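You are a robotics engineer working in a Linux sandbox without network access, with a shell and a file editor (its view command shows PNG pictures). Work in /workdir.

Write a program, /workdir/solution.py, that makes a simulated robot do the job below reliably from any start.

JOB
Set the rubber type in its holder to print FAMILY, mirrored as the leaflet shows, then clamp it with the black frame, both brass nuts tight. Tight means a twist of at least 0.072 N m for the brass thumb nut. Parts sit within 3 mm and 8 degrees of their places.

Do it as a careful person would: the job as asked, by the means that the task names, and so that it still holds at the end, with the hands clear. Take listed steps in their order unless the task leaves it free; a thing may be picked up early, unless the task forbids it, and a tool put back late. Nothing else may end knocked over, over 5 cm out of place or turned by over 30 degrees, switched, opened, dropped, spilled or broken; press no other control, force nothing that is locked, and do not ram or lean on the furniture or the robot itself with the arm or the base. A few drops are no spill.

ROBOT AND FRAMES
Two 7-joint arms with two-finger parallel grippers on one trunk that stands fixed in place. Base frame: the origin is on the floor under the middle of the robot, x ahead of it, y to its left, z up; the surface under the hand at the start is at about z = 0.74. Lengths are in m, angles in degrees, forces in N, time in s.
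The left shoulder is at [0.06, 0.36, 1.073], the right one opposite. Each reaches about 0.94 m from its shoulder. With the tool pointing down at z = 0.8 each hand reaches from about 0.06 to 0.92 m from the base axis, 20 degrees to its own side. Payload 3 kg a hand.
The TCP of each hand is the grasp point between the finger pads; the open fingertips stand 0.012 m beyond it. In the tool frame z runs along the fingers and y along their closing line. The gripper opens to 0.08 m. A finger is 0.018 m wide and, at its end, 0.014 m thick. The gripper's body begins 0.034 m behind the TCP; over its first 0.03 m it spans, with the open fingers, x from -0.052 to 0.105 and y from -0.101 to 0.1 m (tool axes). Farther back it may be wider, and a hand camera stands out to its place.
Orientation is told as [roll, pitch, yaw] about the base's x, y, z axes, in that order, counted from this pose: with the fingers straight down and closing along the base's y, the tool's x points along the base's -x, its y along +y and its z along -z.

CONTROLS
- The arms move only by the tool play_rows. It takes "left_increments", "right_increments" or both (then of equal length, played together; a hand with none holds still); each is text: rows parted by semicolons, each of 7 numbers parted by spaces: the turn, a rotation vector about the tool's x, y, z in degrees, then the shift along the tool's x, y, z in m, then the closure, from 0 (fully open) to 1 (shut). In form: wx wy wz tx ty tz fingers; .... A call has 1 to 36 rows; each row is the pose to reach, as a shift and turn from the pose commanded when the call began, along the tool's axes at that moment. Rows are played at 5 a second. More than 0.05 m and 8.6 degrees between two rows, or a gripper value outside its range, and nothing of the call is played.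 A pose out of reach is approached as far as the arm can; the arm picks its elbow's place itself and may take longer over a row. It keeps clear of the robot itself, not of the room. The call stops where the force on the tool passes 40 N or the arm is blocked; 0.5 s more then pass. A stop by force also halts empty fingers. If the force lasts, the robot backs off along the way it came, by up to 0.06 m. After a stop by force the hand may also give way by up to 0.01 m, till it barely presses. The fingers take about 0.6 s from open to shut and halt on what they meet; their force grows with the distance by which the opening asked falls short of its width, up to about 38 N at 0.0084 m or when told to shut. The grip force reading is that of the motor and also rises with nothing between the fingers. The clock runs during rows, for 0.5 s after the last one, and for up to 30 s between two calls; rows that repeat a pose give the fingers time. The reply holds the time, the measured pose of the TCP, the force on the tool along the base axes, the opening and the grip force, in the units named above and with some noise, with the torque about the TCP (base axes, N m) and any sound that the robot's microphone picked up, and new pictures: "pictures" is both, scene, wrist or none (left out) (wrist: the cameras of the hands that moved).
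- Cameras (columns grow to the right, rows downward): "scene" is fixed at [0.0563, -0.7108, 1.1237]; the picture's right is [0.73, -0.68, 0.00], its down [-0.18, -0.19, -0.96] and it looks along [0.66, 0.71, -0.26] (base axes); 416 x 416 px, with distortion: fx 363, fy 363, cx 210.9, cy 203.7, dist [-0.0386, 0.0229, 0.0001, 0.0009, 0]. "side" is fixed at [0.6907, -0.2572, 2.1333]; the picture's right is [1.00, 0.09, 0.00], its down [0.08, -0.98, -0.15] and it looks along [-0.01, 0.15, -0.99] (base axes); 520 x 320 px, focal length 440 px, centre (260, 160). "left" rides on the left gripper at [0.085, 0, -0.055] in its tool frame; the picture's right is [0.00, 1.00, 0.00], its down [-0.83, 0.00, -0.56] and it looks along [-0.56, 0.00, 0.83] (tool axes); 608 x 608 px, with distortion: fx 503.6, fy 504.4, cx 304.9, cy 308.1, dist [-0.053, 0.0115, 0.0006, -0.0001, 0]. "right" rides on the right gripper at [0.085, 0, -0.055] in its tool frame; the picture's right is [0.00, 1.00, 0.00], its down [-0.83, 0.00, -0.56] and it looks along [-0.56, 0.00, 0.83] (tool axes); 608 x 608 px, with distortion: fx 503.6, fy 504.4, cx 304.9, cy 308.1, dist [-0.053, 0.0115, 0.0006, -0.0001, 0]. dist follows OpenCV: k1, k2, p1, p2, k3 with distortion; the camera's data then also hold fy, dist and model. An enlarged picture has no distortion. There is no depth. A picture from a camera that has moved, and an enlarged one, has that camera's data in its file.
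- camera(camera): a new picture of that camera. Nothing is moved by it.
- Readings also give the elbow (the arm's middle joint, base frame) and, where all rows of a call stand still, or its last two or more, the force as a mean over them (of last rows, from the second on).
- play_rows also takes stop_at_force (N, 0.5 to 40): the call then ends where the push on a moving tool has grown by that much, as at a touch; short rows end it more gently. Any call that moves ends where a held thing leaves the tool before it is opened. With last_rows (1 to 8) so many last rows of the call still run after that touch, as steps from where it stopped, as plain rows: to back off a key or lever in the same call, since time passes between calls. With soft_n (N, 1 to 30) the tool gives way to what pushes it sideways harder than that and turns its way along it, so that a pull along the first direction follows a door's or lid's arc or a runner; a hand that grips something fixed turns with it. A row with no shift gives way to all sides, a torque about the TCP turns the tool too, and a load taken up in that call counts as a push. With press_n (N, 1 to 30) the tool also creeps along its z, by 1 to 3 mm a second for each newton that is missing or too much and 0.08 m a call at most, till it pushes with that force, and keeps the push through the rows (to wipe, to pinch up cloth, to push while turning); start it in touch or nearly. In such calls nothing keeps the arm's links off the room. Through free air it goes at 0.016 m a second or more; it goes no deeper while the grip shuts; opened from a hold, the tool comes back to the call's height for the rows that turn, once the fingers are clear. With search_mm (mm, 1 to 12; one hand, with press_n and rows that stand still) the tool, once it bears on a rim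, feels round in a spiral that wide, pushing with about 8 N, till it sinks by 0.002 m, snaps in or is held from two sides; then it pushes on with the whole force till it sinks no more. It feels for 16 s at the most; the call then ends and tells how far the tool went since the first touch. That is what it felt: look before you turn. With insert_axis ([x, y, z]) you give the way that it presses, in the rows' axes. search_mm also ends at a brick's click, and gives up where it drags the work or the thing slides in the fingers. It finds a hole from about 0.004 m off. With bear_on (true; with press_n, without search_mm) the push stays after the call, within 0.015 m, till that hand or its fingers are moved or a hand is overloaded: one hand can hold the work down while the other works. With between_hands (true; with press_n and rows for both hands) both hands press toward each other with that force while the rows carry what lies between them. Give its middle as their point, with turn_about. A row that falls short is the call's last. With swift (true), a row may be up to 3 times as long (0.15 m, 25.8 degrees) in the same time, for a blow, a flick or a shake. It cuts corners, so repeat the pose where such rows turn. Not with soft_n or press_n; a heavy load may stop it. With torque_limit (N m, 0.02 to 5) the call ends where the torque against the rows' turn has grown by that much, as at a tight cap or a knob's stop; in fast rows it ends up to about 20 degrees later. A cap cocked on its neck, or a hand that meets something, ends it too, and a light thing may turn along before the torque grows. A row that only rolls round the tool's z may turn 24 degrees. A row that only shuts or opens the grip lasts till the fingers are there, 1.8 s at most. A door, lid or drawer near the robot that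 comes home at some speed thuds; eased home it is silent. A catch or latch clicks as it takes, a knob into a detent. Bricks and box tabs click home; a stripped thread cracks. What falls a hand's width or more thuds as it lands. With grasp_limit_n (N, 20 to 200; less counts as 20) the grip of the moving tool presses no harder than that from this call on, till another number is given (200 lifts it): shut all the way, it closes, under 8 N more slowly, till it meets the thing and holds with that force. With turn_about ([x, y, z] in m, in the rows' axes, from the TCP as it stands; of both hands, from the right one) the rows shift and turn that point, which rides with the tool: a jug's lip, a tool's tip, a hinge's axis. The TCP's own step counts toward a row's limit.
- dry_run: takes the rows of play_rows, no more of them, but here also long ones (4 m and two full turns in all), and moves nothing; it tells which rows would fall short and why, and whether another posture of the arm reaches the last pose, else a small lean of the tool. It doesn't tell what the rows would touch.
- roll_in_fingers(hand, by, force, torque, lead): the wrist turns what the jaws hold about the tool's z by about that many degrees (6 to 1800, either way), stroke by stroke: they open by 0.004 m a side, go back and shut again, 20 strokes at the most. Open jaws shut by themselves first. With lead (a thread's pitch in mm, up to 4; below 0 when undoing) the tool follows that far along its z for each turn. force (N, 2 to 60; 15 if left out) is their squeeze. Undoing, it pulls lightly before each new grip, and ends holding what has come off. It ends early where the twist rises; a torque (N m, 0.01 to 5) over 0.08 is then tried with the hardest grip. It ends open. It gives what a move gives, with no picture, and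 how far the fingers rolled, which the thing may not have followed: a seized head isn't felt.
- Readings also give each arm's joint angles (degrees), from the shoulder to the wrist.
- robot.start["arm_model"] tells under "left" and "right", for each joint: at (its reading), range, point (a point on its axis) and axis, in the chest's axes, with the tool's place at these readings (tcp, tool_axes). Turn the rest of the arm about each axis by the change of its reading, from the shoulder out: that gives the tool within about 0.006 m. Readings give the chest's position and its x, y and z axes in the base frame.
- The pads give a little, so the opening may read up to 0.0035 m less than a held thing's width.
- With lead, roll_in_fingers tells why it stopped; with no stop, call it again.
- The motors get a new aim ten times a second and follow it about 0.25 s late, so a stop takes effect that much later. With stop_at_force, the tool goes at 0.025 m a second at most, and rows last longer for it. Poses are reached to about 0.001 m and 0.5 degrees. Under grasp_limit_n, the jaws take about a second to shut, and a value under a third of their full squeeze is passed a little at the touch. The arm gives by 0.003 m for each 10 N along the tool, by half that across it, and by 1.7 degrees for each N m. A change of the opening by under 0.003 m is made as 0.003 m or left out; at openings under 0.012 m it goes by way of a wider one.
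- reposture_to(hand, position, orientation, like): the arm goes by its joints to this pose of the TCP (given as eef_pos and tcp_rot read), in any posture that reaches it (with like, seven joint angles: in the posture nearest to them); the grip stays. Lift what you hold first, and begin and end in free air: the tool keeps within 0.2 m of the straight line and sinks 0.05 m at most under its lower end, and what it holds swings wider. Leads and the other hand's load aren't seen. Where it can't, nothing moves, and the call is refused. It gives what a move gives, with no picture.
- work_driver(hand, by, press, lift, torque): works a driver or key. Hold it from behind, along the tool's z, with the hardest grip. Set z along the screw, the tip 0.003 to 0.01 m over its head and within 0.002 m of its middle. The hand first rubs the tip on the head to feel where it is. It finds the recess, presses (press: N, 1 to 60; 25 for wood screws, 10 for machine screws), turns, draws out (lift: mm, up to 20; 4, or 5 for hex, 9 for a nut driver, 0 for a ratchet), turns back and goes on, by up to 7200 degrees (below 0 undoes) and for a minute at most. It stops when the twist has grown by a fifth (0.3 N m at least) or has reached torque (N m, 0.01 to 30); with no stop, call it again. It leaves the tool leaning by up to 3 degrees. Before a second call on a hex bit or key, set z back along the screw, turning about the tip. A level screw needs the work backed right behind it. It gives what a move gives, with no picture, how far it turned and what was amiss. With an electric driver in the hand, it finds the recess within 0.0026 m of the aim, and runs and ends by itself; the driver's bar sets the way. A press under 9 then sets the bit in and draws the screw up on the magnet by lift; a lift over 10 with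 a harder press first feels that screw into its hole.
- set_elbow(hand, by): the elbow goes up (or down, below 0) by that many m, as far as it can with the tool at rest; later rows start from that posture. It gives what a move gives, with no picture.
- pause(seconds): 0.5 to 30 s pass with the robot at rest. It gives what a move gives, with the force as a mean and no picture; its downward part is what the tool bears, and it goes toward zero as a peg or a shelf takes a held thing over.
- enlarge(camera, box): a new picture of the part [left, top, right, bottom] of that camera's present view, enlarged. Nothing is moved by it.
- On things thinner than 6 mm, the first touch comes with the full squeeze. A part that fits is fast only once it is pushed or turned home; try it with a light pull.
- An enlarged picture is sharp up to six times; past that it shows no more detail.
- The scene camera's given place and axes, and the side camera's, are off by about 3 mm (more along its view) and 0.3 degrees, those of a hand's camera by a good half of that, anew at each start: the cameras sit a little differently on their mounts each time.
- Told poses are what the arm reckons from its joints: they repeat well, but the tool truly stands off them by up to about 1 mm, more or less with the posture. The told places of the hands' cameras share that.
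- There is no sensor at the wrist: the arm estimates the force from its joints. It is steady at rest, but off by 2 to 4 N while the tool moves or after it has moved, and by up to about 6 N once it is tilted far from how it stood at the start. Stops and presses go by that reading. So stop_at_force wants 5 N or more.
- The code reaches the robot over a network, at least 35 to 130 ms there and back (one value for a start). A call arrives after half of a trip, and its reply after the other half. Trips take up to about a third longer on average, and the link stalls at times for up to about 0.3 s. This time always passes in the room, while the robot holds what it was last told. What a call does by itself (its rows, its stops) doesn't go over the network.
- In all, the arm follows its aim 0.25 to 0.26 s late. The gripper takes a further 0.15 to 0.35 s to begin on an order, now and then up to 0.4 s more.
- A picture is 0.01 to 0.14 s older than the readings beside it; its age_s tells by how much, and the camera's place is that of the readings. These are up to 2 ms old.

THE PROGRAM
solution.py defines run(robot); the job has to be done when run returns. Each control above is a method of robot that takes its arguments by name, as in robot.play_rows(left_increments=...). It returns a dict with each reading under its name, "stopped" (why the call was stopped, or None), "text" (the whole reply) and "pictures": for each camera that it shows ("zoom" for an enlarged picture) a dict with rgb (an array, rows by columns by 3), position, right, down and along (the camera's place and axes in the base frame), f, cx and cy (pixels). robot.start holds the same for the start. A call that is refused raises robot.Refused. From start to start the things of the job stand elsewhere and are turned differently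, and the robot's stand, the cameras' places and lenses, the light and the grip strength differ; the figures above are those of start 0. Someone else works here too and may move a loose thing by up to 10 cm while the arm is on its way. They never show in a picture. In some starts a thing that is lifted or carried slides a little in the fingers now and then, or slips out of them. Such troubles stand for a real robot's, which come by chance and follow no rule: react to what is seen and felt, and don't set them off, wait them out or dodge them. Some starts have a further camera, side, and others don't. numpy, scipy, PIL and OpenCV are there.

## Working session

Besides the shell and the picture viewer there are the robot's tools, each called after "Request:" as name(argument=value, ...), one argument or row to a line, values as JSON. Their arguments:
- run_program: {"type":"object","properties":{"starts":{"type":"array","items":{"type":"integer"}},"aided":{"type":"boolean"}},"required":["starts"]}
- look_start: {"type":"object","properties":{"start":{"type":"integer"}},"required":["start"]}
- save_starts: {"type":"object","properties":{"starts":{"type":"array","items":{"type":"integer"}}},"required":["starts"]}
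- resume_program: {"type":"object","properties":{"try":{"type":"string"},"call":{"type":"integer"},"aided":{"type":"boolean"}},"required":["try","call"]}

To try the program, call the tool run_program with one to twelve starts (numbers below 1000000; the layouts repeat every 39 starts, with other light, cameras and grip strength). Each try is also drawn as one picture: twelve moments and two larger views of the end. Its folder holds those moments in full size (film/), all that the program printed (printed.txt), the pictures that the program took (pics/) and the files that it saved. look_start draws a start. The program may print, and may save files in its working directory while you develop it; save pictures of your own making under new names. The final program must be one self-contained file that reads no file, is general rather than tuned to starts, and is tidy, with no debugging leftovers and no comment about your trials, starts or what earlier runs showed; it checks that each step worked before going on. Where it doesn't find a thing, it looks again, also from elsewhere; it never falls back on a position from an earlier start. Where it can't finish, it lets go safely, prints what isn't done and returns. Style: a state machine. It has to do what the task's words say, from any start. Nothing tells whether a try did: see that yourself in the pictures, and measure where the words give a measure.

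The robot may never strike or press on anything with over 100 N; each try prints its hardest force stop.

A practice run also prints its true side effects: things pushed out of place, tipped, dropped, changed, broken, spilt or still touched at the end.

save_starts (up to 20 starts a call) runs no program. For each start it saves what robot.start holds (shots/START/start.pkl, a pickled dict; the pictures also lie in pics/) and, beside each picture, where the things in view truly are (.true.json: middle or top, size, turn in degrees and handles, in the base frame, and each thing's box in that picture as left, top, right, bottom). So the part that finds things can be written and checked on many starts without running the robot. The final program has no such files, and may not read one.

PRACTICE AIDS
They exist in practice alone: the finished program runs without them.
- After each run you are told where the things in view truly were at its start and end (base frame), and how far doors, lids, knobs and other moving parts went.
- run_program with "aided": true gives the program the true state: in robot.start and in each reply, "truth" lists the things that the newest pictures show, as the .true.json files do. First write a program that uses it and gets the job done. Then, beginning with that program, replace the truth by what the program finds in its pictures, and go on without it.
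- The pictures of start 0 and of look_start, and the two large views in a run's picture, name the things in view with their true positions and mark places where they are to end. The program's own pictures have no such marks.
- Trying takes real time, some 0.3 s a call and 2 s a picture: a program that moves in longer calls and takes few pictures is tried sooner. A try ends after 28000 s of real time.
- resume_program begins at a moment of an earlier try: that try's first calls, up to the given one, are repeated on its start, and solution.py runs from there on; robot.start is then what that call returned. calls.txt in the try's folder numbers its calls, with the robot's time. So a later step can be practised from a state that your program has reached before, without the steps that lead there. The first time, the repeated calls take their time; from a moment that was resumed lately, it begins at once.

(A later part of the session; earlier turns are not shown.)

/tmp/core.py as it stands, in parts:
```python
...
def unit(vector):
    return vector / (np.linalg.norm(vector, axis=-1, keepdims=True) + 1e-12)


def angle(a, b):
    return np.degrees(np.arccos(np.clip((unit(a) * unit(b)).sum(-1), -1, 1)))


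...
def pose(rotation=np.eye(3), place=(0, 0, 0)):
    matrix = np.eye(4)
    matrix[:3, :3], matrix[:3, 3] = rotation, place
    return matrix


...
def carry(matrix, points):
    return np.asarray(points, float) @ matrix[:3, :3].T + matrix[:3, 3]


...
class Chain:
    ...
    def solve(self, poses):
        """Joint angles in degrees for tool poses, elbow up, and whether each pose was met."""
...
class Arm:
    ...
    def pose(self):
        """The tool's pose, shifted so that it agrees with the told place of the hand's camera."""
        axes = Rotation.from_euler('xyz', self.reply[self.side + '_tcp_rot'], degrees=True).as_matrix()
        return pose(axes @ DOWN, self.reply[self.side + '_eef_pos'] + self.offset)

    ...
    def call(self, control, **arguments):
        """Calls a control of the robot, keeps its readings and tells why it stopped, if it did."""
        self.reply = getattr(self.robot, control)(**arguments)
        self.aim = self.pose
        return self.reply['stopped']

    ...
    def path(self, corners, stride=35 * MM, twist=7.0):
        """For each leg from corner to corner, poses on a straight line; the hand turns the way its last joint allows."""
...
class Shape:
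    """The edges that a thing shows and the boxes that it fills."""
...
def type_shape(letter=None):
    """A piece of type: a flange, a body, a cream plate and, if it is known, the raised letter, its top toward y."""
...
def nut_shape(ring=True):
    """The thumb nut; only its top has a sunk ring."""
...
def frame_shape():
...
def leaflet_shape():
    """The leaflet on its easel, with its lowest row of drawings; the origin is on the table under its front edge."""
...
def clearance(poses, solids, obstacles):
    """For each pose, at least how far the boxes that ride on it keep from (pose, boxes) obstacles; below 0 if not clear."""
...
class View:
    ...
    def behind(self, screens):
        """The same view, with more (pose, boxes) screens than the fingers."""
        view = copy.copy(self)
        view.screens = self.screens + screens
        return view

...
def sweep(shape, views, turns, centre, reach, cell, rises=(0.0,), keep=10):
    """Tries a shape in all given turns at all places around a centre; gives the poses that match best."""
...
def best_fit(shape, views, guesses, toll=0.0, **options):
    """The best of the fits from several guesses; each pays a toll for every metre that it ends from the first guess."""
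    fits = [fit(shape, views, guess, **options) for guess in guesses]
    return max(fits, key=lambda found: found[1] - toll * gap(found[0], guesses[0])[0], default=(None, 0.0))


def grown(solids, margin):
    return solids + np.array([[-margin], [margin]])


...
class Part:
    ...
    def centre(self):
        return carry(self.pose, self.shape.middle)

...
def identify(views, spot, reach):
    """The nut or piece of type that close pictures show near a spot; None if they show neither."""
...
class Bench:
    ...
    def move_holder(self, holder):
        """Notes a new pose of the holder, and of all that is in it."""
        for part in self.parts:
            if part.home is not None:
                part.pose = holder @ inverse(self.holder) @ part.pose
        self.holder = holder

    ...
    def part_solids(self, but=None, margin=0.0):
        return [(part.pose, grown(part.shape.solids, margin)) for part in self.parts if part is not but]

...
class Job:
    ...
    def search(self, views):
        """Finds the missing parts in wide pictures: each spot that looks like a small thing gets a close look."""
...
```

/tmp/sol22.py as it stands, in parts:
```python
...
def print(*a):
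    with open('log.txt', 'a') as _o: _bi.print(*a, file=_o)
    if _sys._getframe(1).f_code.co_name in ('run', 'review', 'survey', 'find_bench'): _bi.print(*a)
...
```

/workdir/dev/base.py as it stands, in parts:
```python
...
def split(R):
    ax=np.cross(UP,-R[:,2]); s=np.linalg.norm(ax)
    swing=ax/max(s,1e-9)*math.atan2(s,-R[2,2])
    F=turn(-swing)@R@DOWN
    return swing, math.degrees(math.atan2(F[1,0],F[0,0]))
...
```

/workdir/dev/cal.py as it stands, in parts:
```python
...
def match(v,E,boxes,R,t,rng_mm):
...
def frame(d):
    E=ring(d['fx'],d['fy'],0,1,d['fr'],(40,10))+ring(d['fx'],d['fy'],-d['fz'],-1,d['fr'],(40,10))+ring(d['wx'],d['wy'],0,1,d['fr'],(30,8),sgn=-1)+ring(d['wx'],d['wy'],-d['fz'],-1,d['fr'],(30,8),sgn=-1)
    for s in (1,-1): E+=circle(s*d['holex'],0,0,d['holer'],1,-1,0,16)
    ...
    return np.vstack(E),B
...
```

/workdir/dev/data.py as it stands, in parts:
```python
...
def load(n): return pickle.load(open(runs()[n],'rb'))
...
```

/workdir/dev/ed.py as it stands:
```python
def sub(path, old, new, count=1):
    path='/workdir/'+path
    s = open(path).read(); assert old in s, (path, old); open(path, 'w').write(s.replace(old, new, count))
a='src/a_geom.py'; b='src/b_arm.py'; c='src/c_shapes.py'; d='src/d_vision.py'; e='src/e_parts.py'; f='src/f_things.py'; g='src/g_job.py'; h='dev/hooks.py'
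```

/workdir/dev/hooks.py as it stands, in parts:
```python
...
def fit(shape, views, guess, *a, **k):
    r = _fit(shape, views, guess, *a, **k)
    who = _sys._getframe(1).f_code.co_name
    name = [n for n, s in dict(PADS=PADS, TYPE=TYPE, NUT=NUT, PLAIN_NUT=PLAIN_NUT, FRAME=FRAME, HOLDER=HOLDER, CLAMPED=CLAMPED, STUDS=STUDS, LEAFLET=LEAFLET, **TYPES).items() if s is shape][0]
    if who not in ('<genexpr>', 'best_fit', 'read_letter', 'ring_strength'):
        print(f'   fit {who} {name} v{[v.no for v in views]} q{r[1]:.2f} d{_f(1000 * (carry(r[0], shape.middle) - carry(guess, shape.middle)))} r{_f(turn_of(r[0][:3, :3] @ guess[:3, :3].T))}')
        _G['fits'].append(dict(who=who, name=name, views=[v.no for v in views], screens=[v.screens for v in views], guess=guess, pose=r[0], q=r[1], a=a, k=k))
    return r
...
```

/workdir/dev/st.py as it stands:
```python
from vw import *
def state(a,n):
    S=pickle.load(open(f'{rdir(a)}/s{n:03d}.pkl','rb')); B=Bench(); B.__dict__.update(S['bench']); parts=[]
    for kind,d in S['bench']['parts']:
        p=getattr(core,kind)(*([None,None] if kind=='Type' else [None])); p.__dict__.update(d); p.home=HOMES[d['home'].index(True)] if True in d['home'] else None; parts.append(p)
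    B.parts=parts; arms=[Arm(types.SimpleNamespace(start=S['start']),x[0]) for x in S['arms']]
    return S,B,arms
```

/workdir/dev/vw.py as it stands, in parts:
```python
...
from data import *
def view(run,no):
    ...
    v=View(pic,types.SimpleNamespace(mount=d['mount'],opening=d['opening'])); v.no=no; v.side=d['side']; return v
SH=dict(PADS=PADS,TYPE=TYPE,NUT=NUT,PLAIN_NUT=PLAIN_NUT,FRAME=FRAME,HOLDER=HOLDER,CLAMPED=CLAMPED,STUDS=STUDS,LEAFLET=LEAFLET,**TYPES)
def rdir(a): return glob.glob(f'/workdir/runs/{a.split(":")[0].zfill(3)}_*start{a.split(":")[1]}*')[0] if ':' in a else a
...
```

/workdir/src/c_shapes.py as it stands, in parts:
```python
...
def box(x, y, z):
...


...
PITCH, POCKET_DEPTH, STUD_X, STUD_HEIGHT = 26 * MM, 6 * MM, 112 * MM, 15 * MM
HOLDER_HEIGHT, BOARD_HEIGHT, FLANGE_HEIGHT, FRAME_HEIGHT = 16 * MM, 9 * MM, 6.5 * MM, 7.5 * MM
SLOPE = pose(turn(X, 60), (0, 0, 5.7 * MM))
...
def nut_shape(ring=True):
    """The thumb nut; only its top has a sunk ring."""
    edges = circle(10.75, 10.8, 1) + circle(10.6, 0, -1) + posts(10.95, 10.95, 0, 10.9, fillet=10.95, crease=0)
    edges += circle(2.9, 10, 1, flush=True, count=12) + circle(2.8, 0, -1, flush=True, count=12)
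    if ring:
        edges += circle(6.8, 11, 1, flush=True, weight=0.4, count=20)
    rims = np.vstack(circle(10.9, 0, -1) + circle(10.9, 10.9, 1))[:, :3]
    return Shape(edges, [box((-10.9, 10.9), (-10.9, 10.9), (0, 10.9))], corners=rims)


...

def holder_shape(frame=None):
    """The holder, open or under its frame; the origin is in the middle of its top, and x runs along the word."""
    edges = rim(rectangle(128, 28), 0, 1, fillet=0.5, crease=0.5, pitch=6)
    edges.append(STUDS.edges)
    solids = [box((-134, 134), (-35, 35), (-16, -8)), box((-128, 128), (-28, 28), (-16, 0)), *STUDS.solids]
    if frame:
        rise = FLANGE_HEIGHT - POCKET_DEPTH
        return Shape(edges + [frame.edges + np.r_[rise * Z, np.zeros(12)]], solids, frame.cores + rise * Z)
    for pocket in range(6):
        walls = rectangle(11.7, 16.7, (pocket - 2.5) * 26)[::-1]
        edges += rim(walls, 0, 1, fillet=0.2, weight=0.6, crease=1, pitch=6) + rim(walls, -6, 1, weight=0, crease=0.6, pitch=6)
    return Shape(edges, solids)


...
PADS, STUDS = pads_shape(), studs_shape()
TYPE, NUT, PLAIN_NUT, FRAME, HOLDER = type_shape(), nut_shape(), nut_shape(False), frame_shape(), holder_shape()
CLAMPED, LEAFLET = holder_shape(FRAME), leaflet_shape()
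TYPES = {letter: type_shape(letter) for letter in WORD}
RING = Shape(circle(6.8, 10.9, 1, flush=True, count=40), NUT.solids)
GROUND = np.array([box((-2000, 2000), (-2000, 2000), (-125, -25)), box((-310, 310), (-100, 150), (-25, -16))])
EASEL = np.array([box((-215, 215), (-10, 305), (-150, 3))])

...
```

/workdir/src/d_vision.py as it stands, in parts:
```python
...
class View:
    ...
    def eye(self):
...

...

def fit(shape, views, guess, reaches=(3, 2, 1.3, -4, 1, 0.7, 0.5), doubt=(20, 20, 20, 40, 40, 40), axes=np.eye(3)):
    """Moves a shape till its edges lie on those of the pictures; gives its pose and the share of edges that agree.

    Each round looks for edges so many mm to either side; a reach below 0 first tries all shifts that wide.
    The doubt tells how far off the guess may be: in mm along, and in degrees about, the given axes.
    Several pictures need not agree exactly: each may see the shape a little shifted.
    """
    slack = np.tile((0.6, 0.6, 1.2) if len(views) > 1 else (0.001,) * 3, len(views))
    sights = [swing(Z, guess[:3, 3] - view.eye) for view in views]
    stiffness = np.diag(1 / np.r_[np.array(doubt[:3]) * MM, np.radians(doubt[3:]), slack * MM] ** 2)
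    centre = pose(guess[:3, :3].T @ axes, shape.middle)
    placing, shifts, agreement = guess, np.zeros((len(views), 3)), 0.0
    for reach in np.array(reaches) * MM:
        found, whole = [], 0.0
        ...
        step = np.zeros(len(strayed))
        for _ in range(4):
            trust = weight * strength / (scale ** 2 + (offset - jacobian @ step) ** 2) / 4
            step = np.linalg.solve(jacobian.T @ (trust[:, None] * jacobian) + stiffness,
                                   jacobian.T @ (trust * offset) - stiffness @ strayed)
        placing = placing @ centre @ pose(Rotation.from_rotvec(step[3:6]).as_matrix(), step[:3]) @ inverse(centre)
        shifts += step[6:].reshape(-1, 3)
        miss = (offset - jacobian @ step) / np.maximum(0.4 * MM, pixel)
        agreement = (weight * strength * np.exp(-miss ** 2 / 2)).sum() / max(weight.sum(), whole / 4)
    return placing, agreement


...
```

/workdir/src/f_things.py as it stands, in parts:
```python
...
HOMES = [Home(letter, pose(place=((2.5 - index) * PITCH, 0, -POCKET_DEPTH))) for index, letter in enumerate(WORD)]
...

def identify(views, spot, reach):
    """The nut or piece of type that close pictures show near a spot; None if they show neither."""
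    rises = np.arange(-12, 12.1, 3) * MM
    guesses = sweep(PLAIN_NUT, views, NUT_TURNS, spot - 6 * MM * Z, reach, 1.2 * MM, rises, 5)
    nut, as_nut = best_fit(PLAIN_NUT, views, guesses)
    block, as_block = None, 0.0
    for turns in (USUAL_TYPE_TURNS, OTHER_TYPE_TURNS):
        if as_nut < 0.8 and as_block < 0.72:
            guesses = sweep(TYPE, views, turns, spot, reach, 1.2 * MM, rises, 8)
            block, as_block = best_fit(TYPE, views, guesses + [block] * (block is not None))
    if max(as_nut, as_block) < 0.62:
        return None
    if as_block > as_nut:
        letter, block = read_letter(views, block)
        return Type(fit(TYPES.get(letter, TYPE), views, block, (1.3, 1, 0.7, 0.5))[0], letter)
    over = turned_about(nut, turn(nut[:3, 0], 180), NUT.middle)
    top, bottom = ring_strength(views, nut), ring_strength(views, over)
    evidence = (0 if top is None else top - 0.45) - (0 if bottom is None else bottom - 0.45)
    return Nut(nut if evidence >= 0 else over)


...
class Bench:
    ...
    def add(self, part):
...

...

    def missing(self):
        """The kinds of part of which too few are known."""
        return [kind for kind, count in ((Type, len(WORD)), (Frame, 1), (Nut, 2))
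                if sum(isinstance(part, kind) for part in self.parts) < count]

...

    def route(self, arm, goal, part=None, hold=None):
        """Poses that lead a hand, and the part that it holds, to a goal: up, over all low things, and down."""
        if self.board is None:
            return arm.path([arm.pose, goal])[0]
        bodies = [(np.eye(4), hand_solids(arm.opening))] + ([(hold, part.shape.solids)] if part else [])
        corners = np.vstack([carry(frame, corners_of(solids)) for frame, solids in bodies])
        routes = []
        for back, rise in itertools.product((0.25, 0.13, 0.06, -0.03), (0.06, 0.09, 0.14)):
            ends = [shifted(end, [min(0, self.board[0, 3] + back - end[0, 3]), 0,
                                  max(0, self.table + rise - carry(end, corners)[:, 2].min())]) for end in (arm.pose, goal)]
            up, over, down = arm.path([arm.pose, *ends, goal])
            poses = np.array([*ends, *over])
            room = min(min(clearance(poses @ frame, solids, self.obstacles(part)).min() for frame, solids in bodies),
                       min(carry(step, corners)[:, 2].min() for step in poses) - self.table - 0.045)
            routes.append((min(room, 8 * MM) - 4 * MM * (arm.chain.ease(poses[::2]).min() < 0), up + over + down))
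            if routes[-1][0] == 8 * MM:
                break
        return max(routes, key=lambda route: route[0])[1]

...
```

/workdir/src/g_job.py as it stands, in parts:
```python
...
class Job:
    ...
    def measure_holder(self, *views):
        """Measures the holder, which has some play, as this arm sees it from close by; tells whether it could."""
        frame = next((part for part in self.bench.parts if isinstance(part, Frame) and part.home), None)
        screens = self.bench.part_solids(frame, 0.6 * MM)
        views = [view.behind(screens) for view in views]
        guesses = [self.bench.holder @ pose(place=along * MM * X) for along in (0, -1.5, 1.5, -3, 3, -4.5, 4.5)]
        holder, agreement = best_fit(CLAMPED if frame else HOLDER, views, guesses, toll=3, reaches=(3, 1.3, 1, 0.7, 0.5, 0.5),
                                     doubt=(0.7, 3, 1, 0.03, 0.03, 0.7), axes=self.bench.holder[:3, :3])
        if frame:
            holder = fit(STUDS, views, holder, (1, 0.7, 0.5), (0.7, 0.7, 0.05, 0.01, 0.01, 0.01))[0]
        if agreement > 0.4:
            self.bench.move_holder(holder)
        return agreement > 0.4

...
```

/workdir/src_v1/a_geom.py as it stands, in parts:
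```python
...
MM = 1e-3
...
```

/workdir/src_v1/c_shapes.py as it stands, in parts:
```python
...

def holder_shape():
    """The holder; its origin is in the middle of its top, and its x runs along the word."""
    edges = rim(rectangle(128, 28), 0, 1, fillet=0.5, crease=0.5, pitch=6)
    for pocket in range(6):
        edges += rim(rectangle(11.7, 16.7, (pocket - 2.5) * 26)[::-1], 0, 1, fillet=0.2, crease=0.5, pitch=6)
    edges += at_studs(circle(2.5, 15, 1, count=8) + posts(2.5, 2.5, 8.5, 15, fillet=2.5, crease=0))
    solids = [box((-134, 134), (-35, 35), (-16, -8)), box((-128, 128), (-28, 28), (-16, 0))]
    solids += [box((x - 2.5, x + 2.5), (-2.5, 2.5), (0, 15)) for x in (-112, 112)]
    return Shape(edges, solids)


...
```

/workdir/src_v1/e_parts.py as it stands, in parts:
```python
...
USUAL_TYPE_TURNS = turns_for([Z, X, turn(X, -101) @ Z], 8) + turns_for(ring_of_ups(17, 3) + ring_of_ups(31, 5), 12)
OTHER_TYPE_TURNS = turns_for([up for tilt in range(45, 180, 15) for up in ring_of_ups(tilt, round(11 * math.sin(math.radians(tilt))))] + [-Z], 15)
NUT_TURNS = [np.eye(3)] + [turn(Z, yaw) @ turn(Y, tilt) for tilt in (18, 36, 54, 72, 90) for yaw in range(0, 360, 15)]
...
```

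```bash
cd /workdir/dev; cat > e1.py <<'EOF'
from ed import *
# composite stamp
sub(c, '''def holder_shape(frame=None):
    """The holder, open or under its frame; the origin is in the middle of its top, and x runs along the word."""''',
'''def holder_shape():
    """The holder in its cradle; the origin is in the middle of its top, and x runs along the word."""''')
sub(c, '''    if frame:
        rise = FLANGE_HEIGHT - POCKET_DEPTH
        return Shape(edges + [frame.edges + np.r_[rise * Z, np.zeros(12)]], solids, frame.cores + rise * Z)
''', '')
sub(c, '''TYPE, NUT, PLAIN_NUT, FRAME, HOLDER = type_shape(), nut_shape(), nut_shape(False), frame_shape(), holder_shape()
CLAMPED, LEAFLET = holder_shape(FRAME), leaflet_shape()
''', '''TYPE, NUT, PLAIN_NUT, FRAME = type_shape(), nut_shape(), nut_shape(False), frame_shape()
HOLDER, LEAFLET = holder_shape(), leaflet_shape()
''')
sub(c, "return Shape(edges, [box((-10.9, 10.9), (-10.9, 10.9), (0, 10.9))], corners=rims)",
 "return Shape(edges, [box((-10.9, 10.9), (-10.9, 10.9), (0, 10.9))], [box((-7.4, 7.4), (-7.4, 7.4), (0.3, 9.7))], rims)")
sub(f, '''    def missing(self):''', '''    def stamp(self):
        """The shape of the holder with all the parts that are in their homes."""
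        edges, cores = [HOLDER.edges], []
        for part in self.parts:
            if part.home is not None:
                place = part.home.pose[:3, 3]
                moved = part.shape.edges + np.r_[place, np.zeros(12)]
                edges.append(moved[moved[:, 2] > 0])
                cores += [core + place for core in part.shape.cores]
        return Shape(edges, HOLDER.solids, cores)

    def measure_holder(self, views):
        """Notes where close pictures show the holder, which has some play; tells whether they do."""
        loose = [(part.pose, grown(part.shape.solids, 0.6 * MM)) for part in self.parts if part.home is None]
        guesses = [self.holder @ pose(place=along * MM * X) for along in (0, -1.5, 1.5, -3, 3, -4.5, 4.5)]
        holder, agreement = best_fit(self.stamp(), [view.behind(loose) for view in views], guesses, toll=10,
                                     reaches=(3, 1.3, 1, 0.7, 0.5), doubt=(0.7, 3, 1, 0.03, 0.03, 0.7), axes=self.holder[:3, :3])
        if agreement < 0.4:
            return False
        self.move_holder(holder)
        if any(isinstance(part, Frame) and part.home for part in self.parts):
            shape, screens, doubt = STUDS, loose, (0.7, 0.7, 0.05, 0.01, 0.01, 0.01)
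            screens += [(part.pose, part.shape.solids) for part in self.parts if not isinstance(part, Frame)]
        else:
            shape, screens, doubt = HOLDER, self.part_solids(margin=0.6 * MM), (0.7, 0.7, 0.5, 0.03, 0.03, 0.3)
        self.move_holder(fit(shape, [view.behind(screens) for view in views], holder, (1, 0.7, 0.5), doubt)[0])
        return True

    def missing(self):''')
sub(h, ", CLAMPED=CLAMPED", "")
sub(h, " if s is shape][0]", " if s is shape] + ['STAMP']; name = name[0]")
EOF
python e1.py; sed -i 's/CLAMPED=CLAMPED,//' vw.py; cat > hm.py <<'EOF'
"""offline measure_holder over runs"""
from st import *
import re,os
TR={1:(.615,.03),22:None}
def cases(a):
    run=rdir(a); f=run+'/log.txt' if os.path.exists(run+'/log.txt') else run+'/printed.txt'
    F=pickle.load(open(run+'/fits.pkl','rb')); st=None
    for l in open(f):
        m=re.match(r'== (\w+) t\d+ call(\d+)',l)
        if m: st=m[1],int(m[2])
        m=re.match(r'\s+best measure_holder v(\[.*?\]) q([\d.]+) at (\[.*?\])',l)
        if m: yield run,F,st,eval(m[1]),float(m[2]),np.array(eval(m[3]))
def go(a):
    out=[]
    for run,F,(name,n),nos,q,at in cases(a):
        S,B,arms=state(a,n)
        if S['state']!=name and name not in('review',): 
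            if not(name=='bring' and S['state']=='set_down'): continue
        V=[view(run,k) for k in nos]; p=B.parts[S['part']] if S['part'] is not None else None
        if name=='confirm': p.home=HOMES[S['place'][0]]; p.pose=B.holder@S['place'][1]
        if name=='bring':
            g=[f for f in F if f['who']=='measure_hold' and f['views']==nos]; p.pose=g[-1]['pose'] if g else V[0].tool@S['hold']
        B.holder=B.holder.copy(); g=B.holder.copy(); t=time.time(); Q=[]
        old=core.best_fit
        def bf(*a,**k): r=old(*a,**k); Q.append(r); return r
        core.best_fit=bf; ok=B.measure_holder(V); core.best_fit=old
        c=carry(B.holder,HOLDER.middle); c0=carry(g,HOLDER.middle); c1=carry(Q[0][0],HOLDER.middle)
        out.append(f"{name[:4]:4} {str(p and p.name)[:3]:3} v{nos[0]:<3} {V[0].side[0]} old q{q:.2f} {((at-c0)*1e3).round(1)} new q{Q[0][1]:.2f} {((c-c0)*1e3).round(1)} ref{((c-c1)*1e3).round(1)} y{c[1]*1e3:.1f} {time.time()-t:.1f}s")
        out[-1]=(out[-1],np.linalg.norm(at-c),Q[0][1])
    return out
if __name__=='__main__':
    np.set_printoptions(suppress=True)
    for a in sys.argv[1:]:
        o=go(a); print('##',a,len(o),'min q',round(min(x[2] for x in o),2))
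        for s,d,q in o:
            if d>0.6e-3 or q<0.55: print(s)
EOF
python hm.py 22:39 22:60 22:77 22:44 21:1
```

```text
## 22:39 20 min q 0.66
conf I   v48  r old q0.85 [ 0.3 -0.4  0.2] new q0.66 [ 0.2  0.5 -0.3] ref[ 0.1 -0.7  0.4] y-68.0 0.3s
conf L   v51  r old q0.89 [ 0.  -0.3 -0.1] new q0.74 [ 0.1  0.3 -0.5] ref[-0.1 -0.4  0.4] y-68.3 0.3s
conf nut v67  r old q0.80 [-0.9  1.6 -0.1] new q0.75 [-0.1 -1.3 -1. ] ref[0. 0. 0.] y-69.4 0.3s
brin nut v69  r old q0.68 [ 0.2 -4.2 -0.5] new q0.74 [ 1.2 -3.8 -0.4] ref[0.7 0.3 0. ] y-70.3 0.3s
conf nut v70  r old q0.54 [ 0.1 -0.   0.2] new q0.77 [ 0.2  0.5 -0.3] ref[0. 0. 0.] y-69.8 0.3s
conf nut v72  r old q0.94 [1.1 4.7 0.4] new q0.73 [ 0.6  1.2 -0.7] ref[0. 0. 0.] y-69.1 0.3s
revi nut v73  r old q0.72 [-1.3 -1.3 -0.4] new q0.67 [-1.3 -4.9 -0.6] ref[0. 0. 0.] y-70.6 0.8s
## 22:60 21 min q 0.69
conf I   v43  r old q0.82 [0.3 0.6 0.2] new q0.72 [ 0.4 -0.3  0.3] ref[-0.  -0.3  0.2] y-21.2 0.3s
brin Y   v48  r old q0.70 [-0.  -0.   0.2] new q0.82 [-0.  -1.1  0.1] ref[ 0.1 -0.4  0. ] y-21.3 0.3s
conf fra v55  r old q0.76 [ 0.7 -0.2 -1.2] new q0.72 [ 0.5 -0.1 -0.5] ref[-0.1 -0.2 -0. ] y-21.5 0.4s
conf nut v58  r old q0.72 [-0.8  3.8  0.1] new q0.72 [-0.1  0.4 -0.6] ref[0. 0. 0.] y-21.3 0.3s
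brin nut v80  r old q0.71 [ 0.6 -2.6 -0.6] new q0.70 [ 0.8 -3.5 -0.1] ref[ 0.1 -0.  -0. ] y-21.4 0.3s
brin nut v85  r old q0.77 [-0.2  1.1  0.2] new q0.71 [ 0.  -0.2  0.3] ref[ 0.2 -0.   0. ] y-21.4 0.3s
brin nut v86  r old q0.75 [0.3 0.3 0.1] new q0.69 [ 0.4 -0.8  0.3] ref[ 0.1  0.  -0. ] y-21.2 0.3s
brin nut v91  r old q0.73 [-0.4 -0.1 -0.2] new q0.73 [-0.3 -1.2  0.1] ref[0.1 0.1 0. ] y-21.3 0.3s
brin nut v92  r old q0.76 [ 0.2  0.  -0. ] new q0.71 [ 0.3 -1.1  0.2] ref[0.1 0.1 0. ] y-21.1 0.3s
## 22:77 16 min q 0.67
conf fra v51  r old q0.76 [-0.6  1.  -0.8] new q0.67 [-0.2 -0.2 -0.3] ref[-0.   0.5  0. ] y-70.2 0.4s
brin nut v53  r old q0.77 [-1.  -1.6  0.7] new q0.71 [ 0.1 -0.8  0.1] ref[0.6 0.4 0. ] y-70.0 0.3s
conf nut v54  r old q0.76 [ 0.3  4.  -1.1] new q0.67 [-0.3 -1.6 -0. ] ref[0. 0. 0.] y-71.8 0.3s
## 22:44 20 min q 0.67
conf fra v53  r old q0.89 [ 0.1 -0.  -0. ] new q0.73 [ 0.2  0.  -0.7] ref[-0.  -0.2 -0. ] y28.4 0.4s
brin nut v69  r old q0.82 [ 0.2 -0.6  0.2] new q0.74 [ 0.3 -0.3 -0.4] ref[0.1 0.  0. ] y28.0 0.3s
conf nut v70  r old q0.87 [-0.7  2.3 -0.3] new q0.74 [-0.4  0.3 -1.3] ref[0. 0. 0.] y28.1 0.3s
brin nut v76  r old q0.81 [ 0.2 -3.4  0.1] new q0.77 [ 1.2 -2.8 -0.1] ref[0.6 0.2 0. ] y27.3 0.3s
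conf nut v77  r old q0.67 [-1.2 -0.2  0.3] new q0.79 [-0.8  0.4 -0.1] ref[0. 0. 0.] y27.6 0.3s
revi nut v80  r old q0.70 [0.7 1.1 0.1] new q0.67 [0.7 0.1 0.6] ref[0. 0. 0.] y27.5 0.8s
## 21:1 20 min q 0.57
brin M   v35  r old q0.85 [ 0.1 -0.3  0. ] new q0.82 [ 0.2  0.1 -0.4] ref[-0.1 -0.   0.3] y32.4 0.2s
conf M   v36  r old q0.84 [ 0.1 -0.1 -0.5] new q0.80 [ 0.   0.5 -0.9] ref[-0.1 -0.1  0.2] y32.4 0.3s
conf Y   v76  l old q0.91 [-0.1  0.2  0.3] new q0.66 [-0.1  1.4  0.3] ref[-0.  -0.1 -0.2] y31.0 0.2s
reac fra v77  l old q0.95 [ 0.2  0.  -0.1] new q0.70 [ 0.3  0.8 -0.2] ref[ 0.1 -0.1  0.1] y30.6 0.3s
conf fra v80  l old q0.82 [-0.  -0.9  0.1] new q0.72 [ 0.3 -0.1 -0. ] ref[ 0.2 -0.8  0. ] y29.8 0.4s
brin nut v82  r old q0.78 [-0.3  1.  -0.4] new q0.71 [ 0.5  1.2 -0.9] ref[0.2 0.  0. ] y32.5 0.2s
conf nut v83  r old q0.83 [ 0.1 -1.7 -0.1] new q0.80 [ 0.4 -0.3 -0.8] ref[0. 0. 0.] y32.0 0.2s
brin nut v89  l old q0.74 [-1.2  0.5  0.7] new q0.73 [ 0.1 -0.2 -0.7] ref[ 0.7 -0.5  0. ] y28.7 0.4s
conf nut v90  l old q0.69 [-0.1 -0.4 -0. ] new q0.78 [-0.8 -0.1 -1.5] ref[0. 0. 0.] y29.2 0.4s
conf nut v92  l old q0.74 [-0.1 -1.1 -2. ] new q0.75 [ 0.2  0.1 -1.5] ref[0. 0. 0.] y29.0 0.5s
revi nut v93  l old q0.74 [-0.   0.2 -0.2] new q0.66 [-0.2  0.6  0.6] ref[0. 0. 0.] y28.4 0.9s
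```

```bash
cd /workdir/dev; cat > e1.py <<'EOF'
from ed import *
s=open('/workdir/'+f).read()
i=s.index('def identify('); j=s.index("    if as_block > as_nut:")
new='''def identify(views, spot, reach, can_rest):
    """The nut or piece of type that close pictures show near a spot; None if they show neither."""

    def credible(shape, placing, tolerance):
        """Any few straight lines would pass for a nut that is seen exactly edge-on."""
        facing = max(abs(unit(view.eye - placing[:3, 3]) @ placing[:3, 2]) for view in views)
        return (shape is TYPE or facing > 0.2) and can_rest(shape, placing, tolerance)

    def best(shape, turns, centre, count):
        guesses = sweep(shape, views, turns, centre, reach, 1.2 * MM, np.arange(-12, 12.1, 3) * MM, 10 * count)
        guesses = itertools.islice((guess for guess in guesses if credible(shape, guess, 9 * MM)), count)
        fits = [fit(shape, views, guess) for guess in guesses]
        return max((found for found in fits if credible(shape, found[0], 4.5 * MM)), key=lambda found: found[1], default=(None, 0))

    nut, as_nut = best(PLAIN_NUT, NUT_TURNS, spot - 6 * MM * Z, 6)
    block, as_block = None, 0.0
    for turns in (USUAL_TYPE_TURNS, OTHER_TYPE_TURNS):
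        if as_nut < 0.8 and as_block < 0.75:
            block, as_block = max((block, as_block), best(TYPE, turns, spot, 8), key=lambda found: found[1])
    if max(as_nut, as_block) < 0.62:
        return None
'''
open('/workdir/'+f,'w').write(s[:i]+new+s[j:])
sub(f, '''    def route(self, arm''', '''    def can_rest(self, shape, placing, tolerance):
        """Whether a thing in this pose would lie on something, and not in anything."""
        solid = [(self.board, GROUND), (self.holder, HOLDER_CORE), (self.leaflet @ SLOPE, grown(EASEL, -4 * MM))]
        points = np.repeat(shape.edges[::2, None, :3], 2, 1)
        sunk = clearance(placing[None], points, solid + self.part_solids())[0]
        return sunk > -tolerance and min(sunk, clearance(placing[None], points, [(self.holder, HOLDER.solids)])[0]) < tolerance

    def route(self, arm''')
sub(c, "EASEL = np.array", "HOLDER_CORE = np.array([box((-128, 128), (-28, 28), (-40, -4))])\nEASEL = np.array")
EOF
python e1.py; cat > idt.py <<'EOF'
"""offline identify over runs: prints where the result differs from the run's"""
from st import *
import re,os
def go(a):
    run=rdir(a); f=run+'/log.txt' if os.path.exists(run+'/log.txt') else run+'/printed.txt'
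    L=open(f).read().split('\n'); B=None; last=None; n=0
    for k,l in enumerate(L):
        m=re.match(r'== (\w+) t\d+ call(\d+)',l)
        if m:
            S,B,arms=state(a,int(m[2])); name=m[1]
            if name in('set_down','drag','confirm','screw','reach') and S['part'] is not None: B.parts.pop(S['part'])
            if name=='survey' and not B.parts:
                S2,B2,_=state(a,int(re.search(r'== choose t\d+ call(\d+)','\n'.join(L[k:]))[1])); B.parts=[p for p in B2.parts if isinstance(p,Frame)]
        m=re.match(r'\s+best identify v(\[.*?\]) q([\d.]+) at (\[.*?\])',l)
        if m and m[1]!=last:
            last=m[1]; V=[view(run,i) for i in eval(m[1])]; n+=1
            j=k; old=None
            while j<len(L) and (last in L[j] or L[j].startswith('  add')):
                if L[j].startswith('  add'): old=L[j]; break
                j+=1
            A=sum(np.eye(3)-np.outer(d,d) for d in [unit(v.pose[:3,:3]@np.r_[(304-v.centre)/v.focal,1]) for v in V]); bb=sum((np.eye(3)-np.outer(d,d))@v.eye for v,d in [(v,unit(v.pose[:3,:3]@np.r_[(304-v.centre)/v.focal,1])) for v in V])
            spot=np.linalg.solve(A,bb) if len(V)>1 else np.array(eval(m[3]))
            scr=B.part_solids(margin=MM)+[(B.holder,grown(HOLDER.solids,-MM))]
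            p=identify([v.behind(scr) for v in V],spot,24*MM,B.can_rest)
            if p: B.add(p)
            oc=old and np.array(eval(re.search(r'\[.*?\]',old)[0]))
            if (p is None)!=(old is None) or p and (np.linalg.norm(p.centre-oc)>2*MM or str(p.name)!=old.split()[1]):
                print(a,last,'old',old,'| new',p and (p.name,p.centre.round(4),round(angle(p.pose[:3,2],Z))),flush=True)
    print(a,n,'done',flush=True)
for a in sys.argv[1:]: go(a)
EOF
(timeout 560 python idt.py 22:60 22:43 > /tmp/i1.txt 2>&1 &  timeout 560 python idt.py 22:77 22:44 > /tmp/i2.txt 2>&1; wait); cut -c1-170 /tmp/i1.txt /tmp/i2.txt
```

```text
22:60 [59, 60] old   add nut [0.7314,-0.1436,0.7602] tilt90 yaw-1 | new None
22:60 [65, 66] old   add nut [0.7451,-0.1481,0.7455] tilt69 yaw138 | new None
22:60 [71, 72] old   add nut [0.7442,-0.1483,0.7465] tilt69 yaw159 | new None
22:60 [77, 78] old   add None [0.7406,-0.1412,0.7474] tilt29 yaw7 | new None
22:60 19 done
22:43 [81, 82] old   add nut [0.5184,-0.5934,0.7404] tilt55 yaw0 | new None
22:43 [83, 84] old   add None [0.6358,-0.0051,0.7564] tilt46 yaw180 | new None
22:43 [85, 86] old   add None [0.6428,0.0011,0.7456] tilt34 yaw174 | new None
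22:43 [111, 112] old   add nut [0.6429,-0.0511,0.7565] tilt56 yaw-0 | new None
22:43 [115, 116] old   add nut [0.5986,-0.128,0.7556] tilt60 yaw0 | new None
22:43 [117, 118] old   add nut [0.5983,-0.1839,0.7542] tilt65 yaw17 | new None
22:43 [119, 120] old   add nut [0.5974,-0.175,0.7555] tilt67 yaw-19 | new None
22:43 27 done
22:77 [55, 56] old   add None [0.673,-0.163,0.7675] tilt56 yaw152 | new None
22:77 [87, 88] old   add nut [0.639,0.0299,0.7547] tilt71 yaw0 | new None
22:77 [114, 115] old   add None [0.6758,0.0425,0.7636] tilt59 yaw164 | new None
22:77 [116, 117] old None | new (None, array([ 0.6653, -0.0067,  0.7762]), 125)
22:77 [118, 119] old   add nut [0.6388,-0.0409,0.7554] tilt72 yaw0 | new (None, array([ 0.666 , -0.0513,  0.7755]), 120)
22:77 [120, 121] old   add nut [0.6377,0.0541,0.7483] tilt64 yaw0 | new None
22:77 [126, 127] old   add nut [0.6336,-0.056,0.7653] tilt62 yaw-8 | new None
22:77 [128, 129] old   add nut [0.6383,0.0499,0.7477] tilt62 yaw0 | new None
22:77 [156, 157] old   add nut [0.6391,0.0255,0.7541] tilt71 yaw-0 | new None
22:77 [158, 159] old   add nut [0.6362,0.0496,0.749] tilt62 yaw-7 | new None
22:77 [182, 183] old   add None [0.5728,-0.5484,0.7393] tilt58 yaw-180 | new None
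22:77 [188, 189] old None | new (None, array([ 0.6654, -0.0289,  0.7763]), 125)
22:77 [190, 191] old None | new (None, array([ 0.6647, -0.081 ,  0.7738]), 119)
22:77 [192, 193] old None | new (None, array([ 0.664 , -0.129 ,  0.7739]), 114)
22:77 [196, 197] old   add nut [0.6394,-0.1895,0.7584] tilt70 yaw-1 | new None
22:77 [198, 199] old   add nut [0.6372,0.0514,0.745] tilt58 yaw-11 | new None
22:77 [200, 201] old   add nut [0.6403,-0.1941,0.7425] tilt64 yaw0 | new None
22:77 [202, 203] old   add nut [0.6384,0.049,0.7472] tilt63 yaw-0 | new None
22:77 [204, 205] old   add nut [0.6384,-0.192,0.7468] tilt63 yaw3 | new None
22:77 [206, 207] old   add None [0.6474,0.0507,0.7473] tilt138 yaw-86 | new None
22:77 45 done
22:44 13 done
```

```bash
cd /workdir/dev; grep -n "== confirm" ../runs/022_start60/log.txt | tail -1; cat > /tmp/t.py <<'EOF'
import sys; sys.path.insert(0,'/workdir/dev')
from st import *
np.set_printoptions(suppress=True,precision=4)
for a,no in (('22:60',59),('22:77',55)):
    import re
    L=open(rdir(a)+'/log.txt').read(); n=int(re.findall(r'== confirm t\d+ call(\d+)',L[:L.index(f'identify v[{no},')])[-1])
    S,B,arms=state(a,n); p=B.parts.pop(S['part']); print(p.centre, B.table)
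    scr=B.part_solids(margin=MM)+[(B.holder,grown(HOLDER.solids,-MM))]
    V=[view(rdir(a),k).behind(scr) for k in (no,no+1)]
    r=fit(PLAIN_NUT,V,p.pose); print('from truth',r[1],carry(r[0],NUT.middle),B.can_rest(NUT,r[0],4.5*MM))
    spot=np.r_[p.centre[:2],B.table+35*MM]
    for g in sweep(PLAIN_NUT,V,NUT_TURNS,spot-6*MM*Z,16*MM,1.2*MM,np.arange(-12,12.1,3)*MM,200):
        if angle(g[:3,2],Z)<1: r=fit(PLAIN_NUT,V,g); print('upright',carry(g,NUT.middle),r[1],carry(r[0],NUT.middle))
    G=sweep(PLAIN_NUT,V,NUT_TURNS,spot-6*MM*Z,16*MM,1.2*MM,np.arange(-12,12.1,3)*MM,200)
    print([ (round(angle(g[:3,2],Z)),B.can_rest(NUT,g,9*MM)) for g in G[:12]], [i for i,g in enumerate(G) if angle(g[:3,2],Z)<1])
EOF
python /tmp/t.py
```

```text
257:== confirm t611 call220 cpu64
[ 0.7151 -0.1337  0.7789] 0.7403181640989157
from truth 0.9480469873987957 [ 0.7149 -0.1337  0.7785] True
upright [ 0.7007 -0.1433  0.7573] 0.2184084501941246 [ 0.6986 -0.144   0.7567]
[(72, np.False_), (72, np.True_), (90, np.True_), (90, np.False_), (36, np.False_), (72, np.False_), (72, np.False_), (54, np.False_), (18, np.False_), (90, np.False_), (90, np.False_), (54, np.False_)] [91]
[ 0.6629 -0.1822  0.7788] 0.7401405062824712
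from truth 0.957096468944659 [ 0.6637 -0.1834  0.7776] True
upright [ 0.6473 -0.187   0.7601] 0.4490238713425187 [ 0.643  -0.1911  0.7676]
[(72, np.False_), (72, np.True_), (90, np.True_), (90, np.True_), (72, np.False_), (54, np.False_), (18, np.False_), (36, np.False_), (36, np.False_), (90, np.True_), (72, np.False_), (72, np.False_)] [93]
```

```bash
cd /workdir/dev; cat > e1.py <<'EOF'
from ed import *
sub(f, '''    def best(shape, turns, centre, count):
        guesses = sweep(shape, views, turns, centre, reach, 1.2 * MM, np.arange(-12, 12.1, 3) * MM, 10 * count)
''', '''    def best(shape, turns, lowest, count):
        guesses = sweep(shape, views, turns, spot, reach, 1.2 * MM, (lowest + np.arange(0, 25, 3)) * MM, 10 * count)
''')
sub(f, "fits = [fit(shape, views, guess) for guess in guesses]\n        return max((found", "fits = [fit(shape, views, guess, hidden=0.35) for guess in guesses]\n        return max((found")
sub(f, "best(PLAIN_NUT, NUT_TURNS, spot - 6 * MM * Z, 6)", "best(PLAIN_NUT, NUT_TURNS, -18, 6)")
sub(f, "best(TYPE, turns, spot, 8)", "best(TYPE, turns, -12, 8)")
sub(d, "doubt=(20, 20, 20, 40, 40, 40), axes=np.eye(3)):", "doubt=(20, 20, 20, 40, 40, 40), axes=np.eye(3), hidden=0.75):")
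sub(d, "max(weight.sum(), whole / 4)", "max(weight.sum(), whole * (1 - hidden))")
sub(d, '''    Several pictures need not''', '''    Edges that are out of sight count against it only past the share that may be hidden.
    Several pictures need not''')
sub(f, "points = np.repeat(shape.edges[::2, None, :3], 2, 1)", "points = np.repeat(np.vstack([shape.edges[::2, :3], shape.middle])[:, None], 2, 1)")
EOF
python e1.py; sed -i 's/print(a,n,.done.,flush=True)/print(a,n,"done",flush=True)/' idt.py
(timeout 570 python idt.py 22:60 22:39 20:3 20:25 21:1 > /tmp/i1.txt 2>&1 &  timeout 570 python idt.py 22:77 22:58 > /tmp/i2.txt 2>&1; wait); cut -c1-170 /tmp/i1.txt /tmp/i2.txt | grep -v "tilt[567]. .*new None$"
```

```text
22:60 [59, 60] old   add nut [0.7314,-0.1436,0.7602] tilt90 yaw-1 | new ('nut', array([ 0.7149, -0.1337,  0.7785]), 0)
22:60 [77, 78] old   add None [0.7406,-0.1412,0.7474] tilt29 yaw7 | new None
22:60 19 done
22:39 11 done
20:3 15 done
20:25 12 done
21:1 19 done
22:77 [55, 56] old   add None [0.673,-0.163,0.7675] tilt56 yaw152 | new ('nut', array([ 0.6636, -0.1834,  0.7778]), 0)
22:77 [190, 191] old None | new ('nut', array([ 0.6451, -0.0787,  0.7736]), 55)
22:77 [196, 197] old   add nut [0.6394,-0.1895,0.7584] tilt70 yaw-1 | new ('nut', array([ 0.6633, -0.1833,  0.7776]), 0)
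22:77 [206, 207] old   add None [0.6474,0.0507,0.7473] tilt138 yaw-86 | new None
22:77 45 done
```

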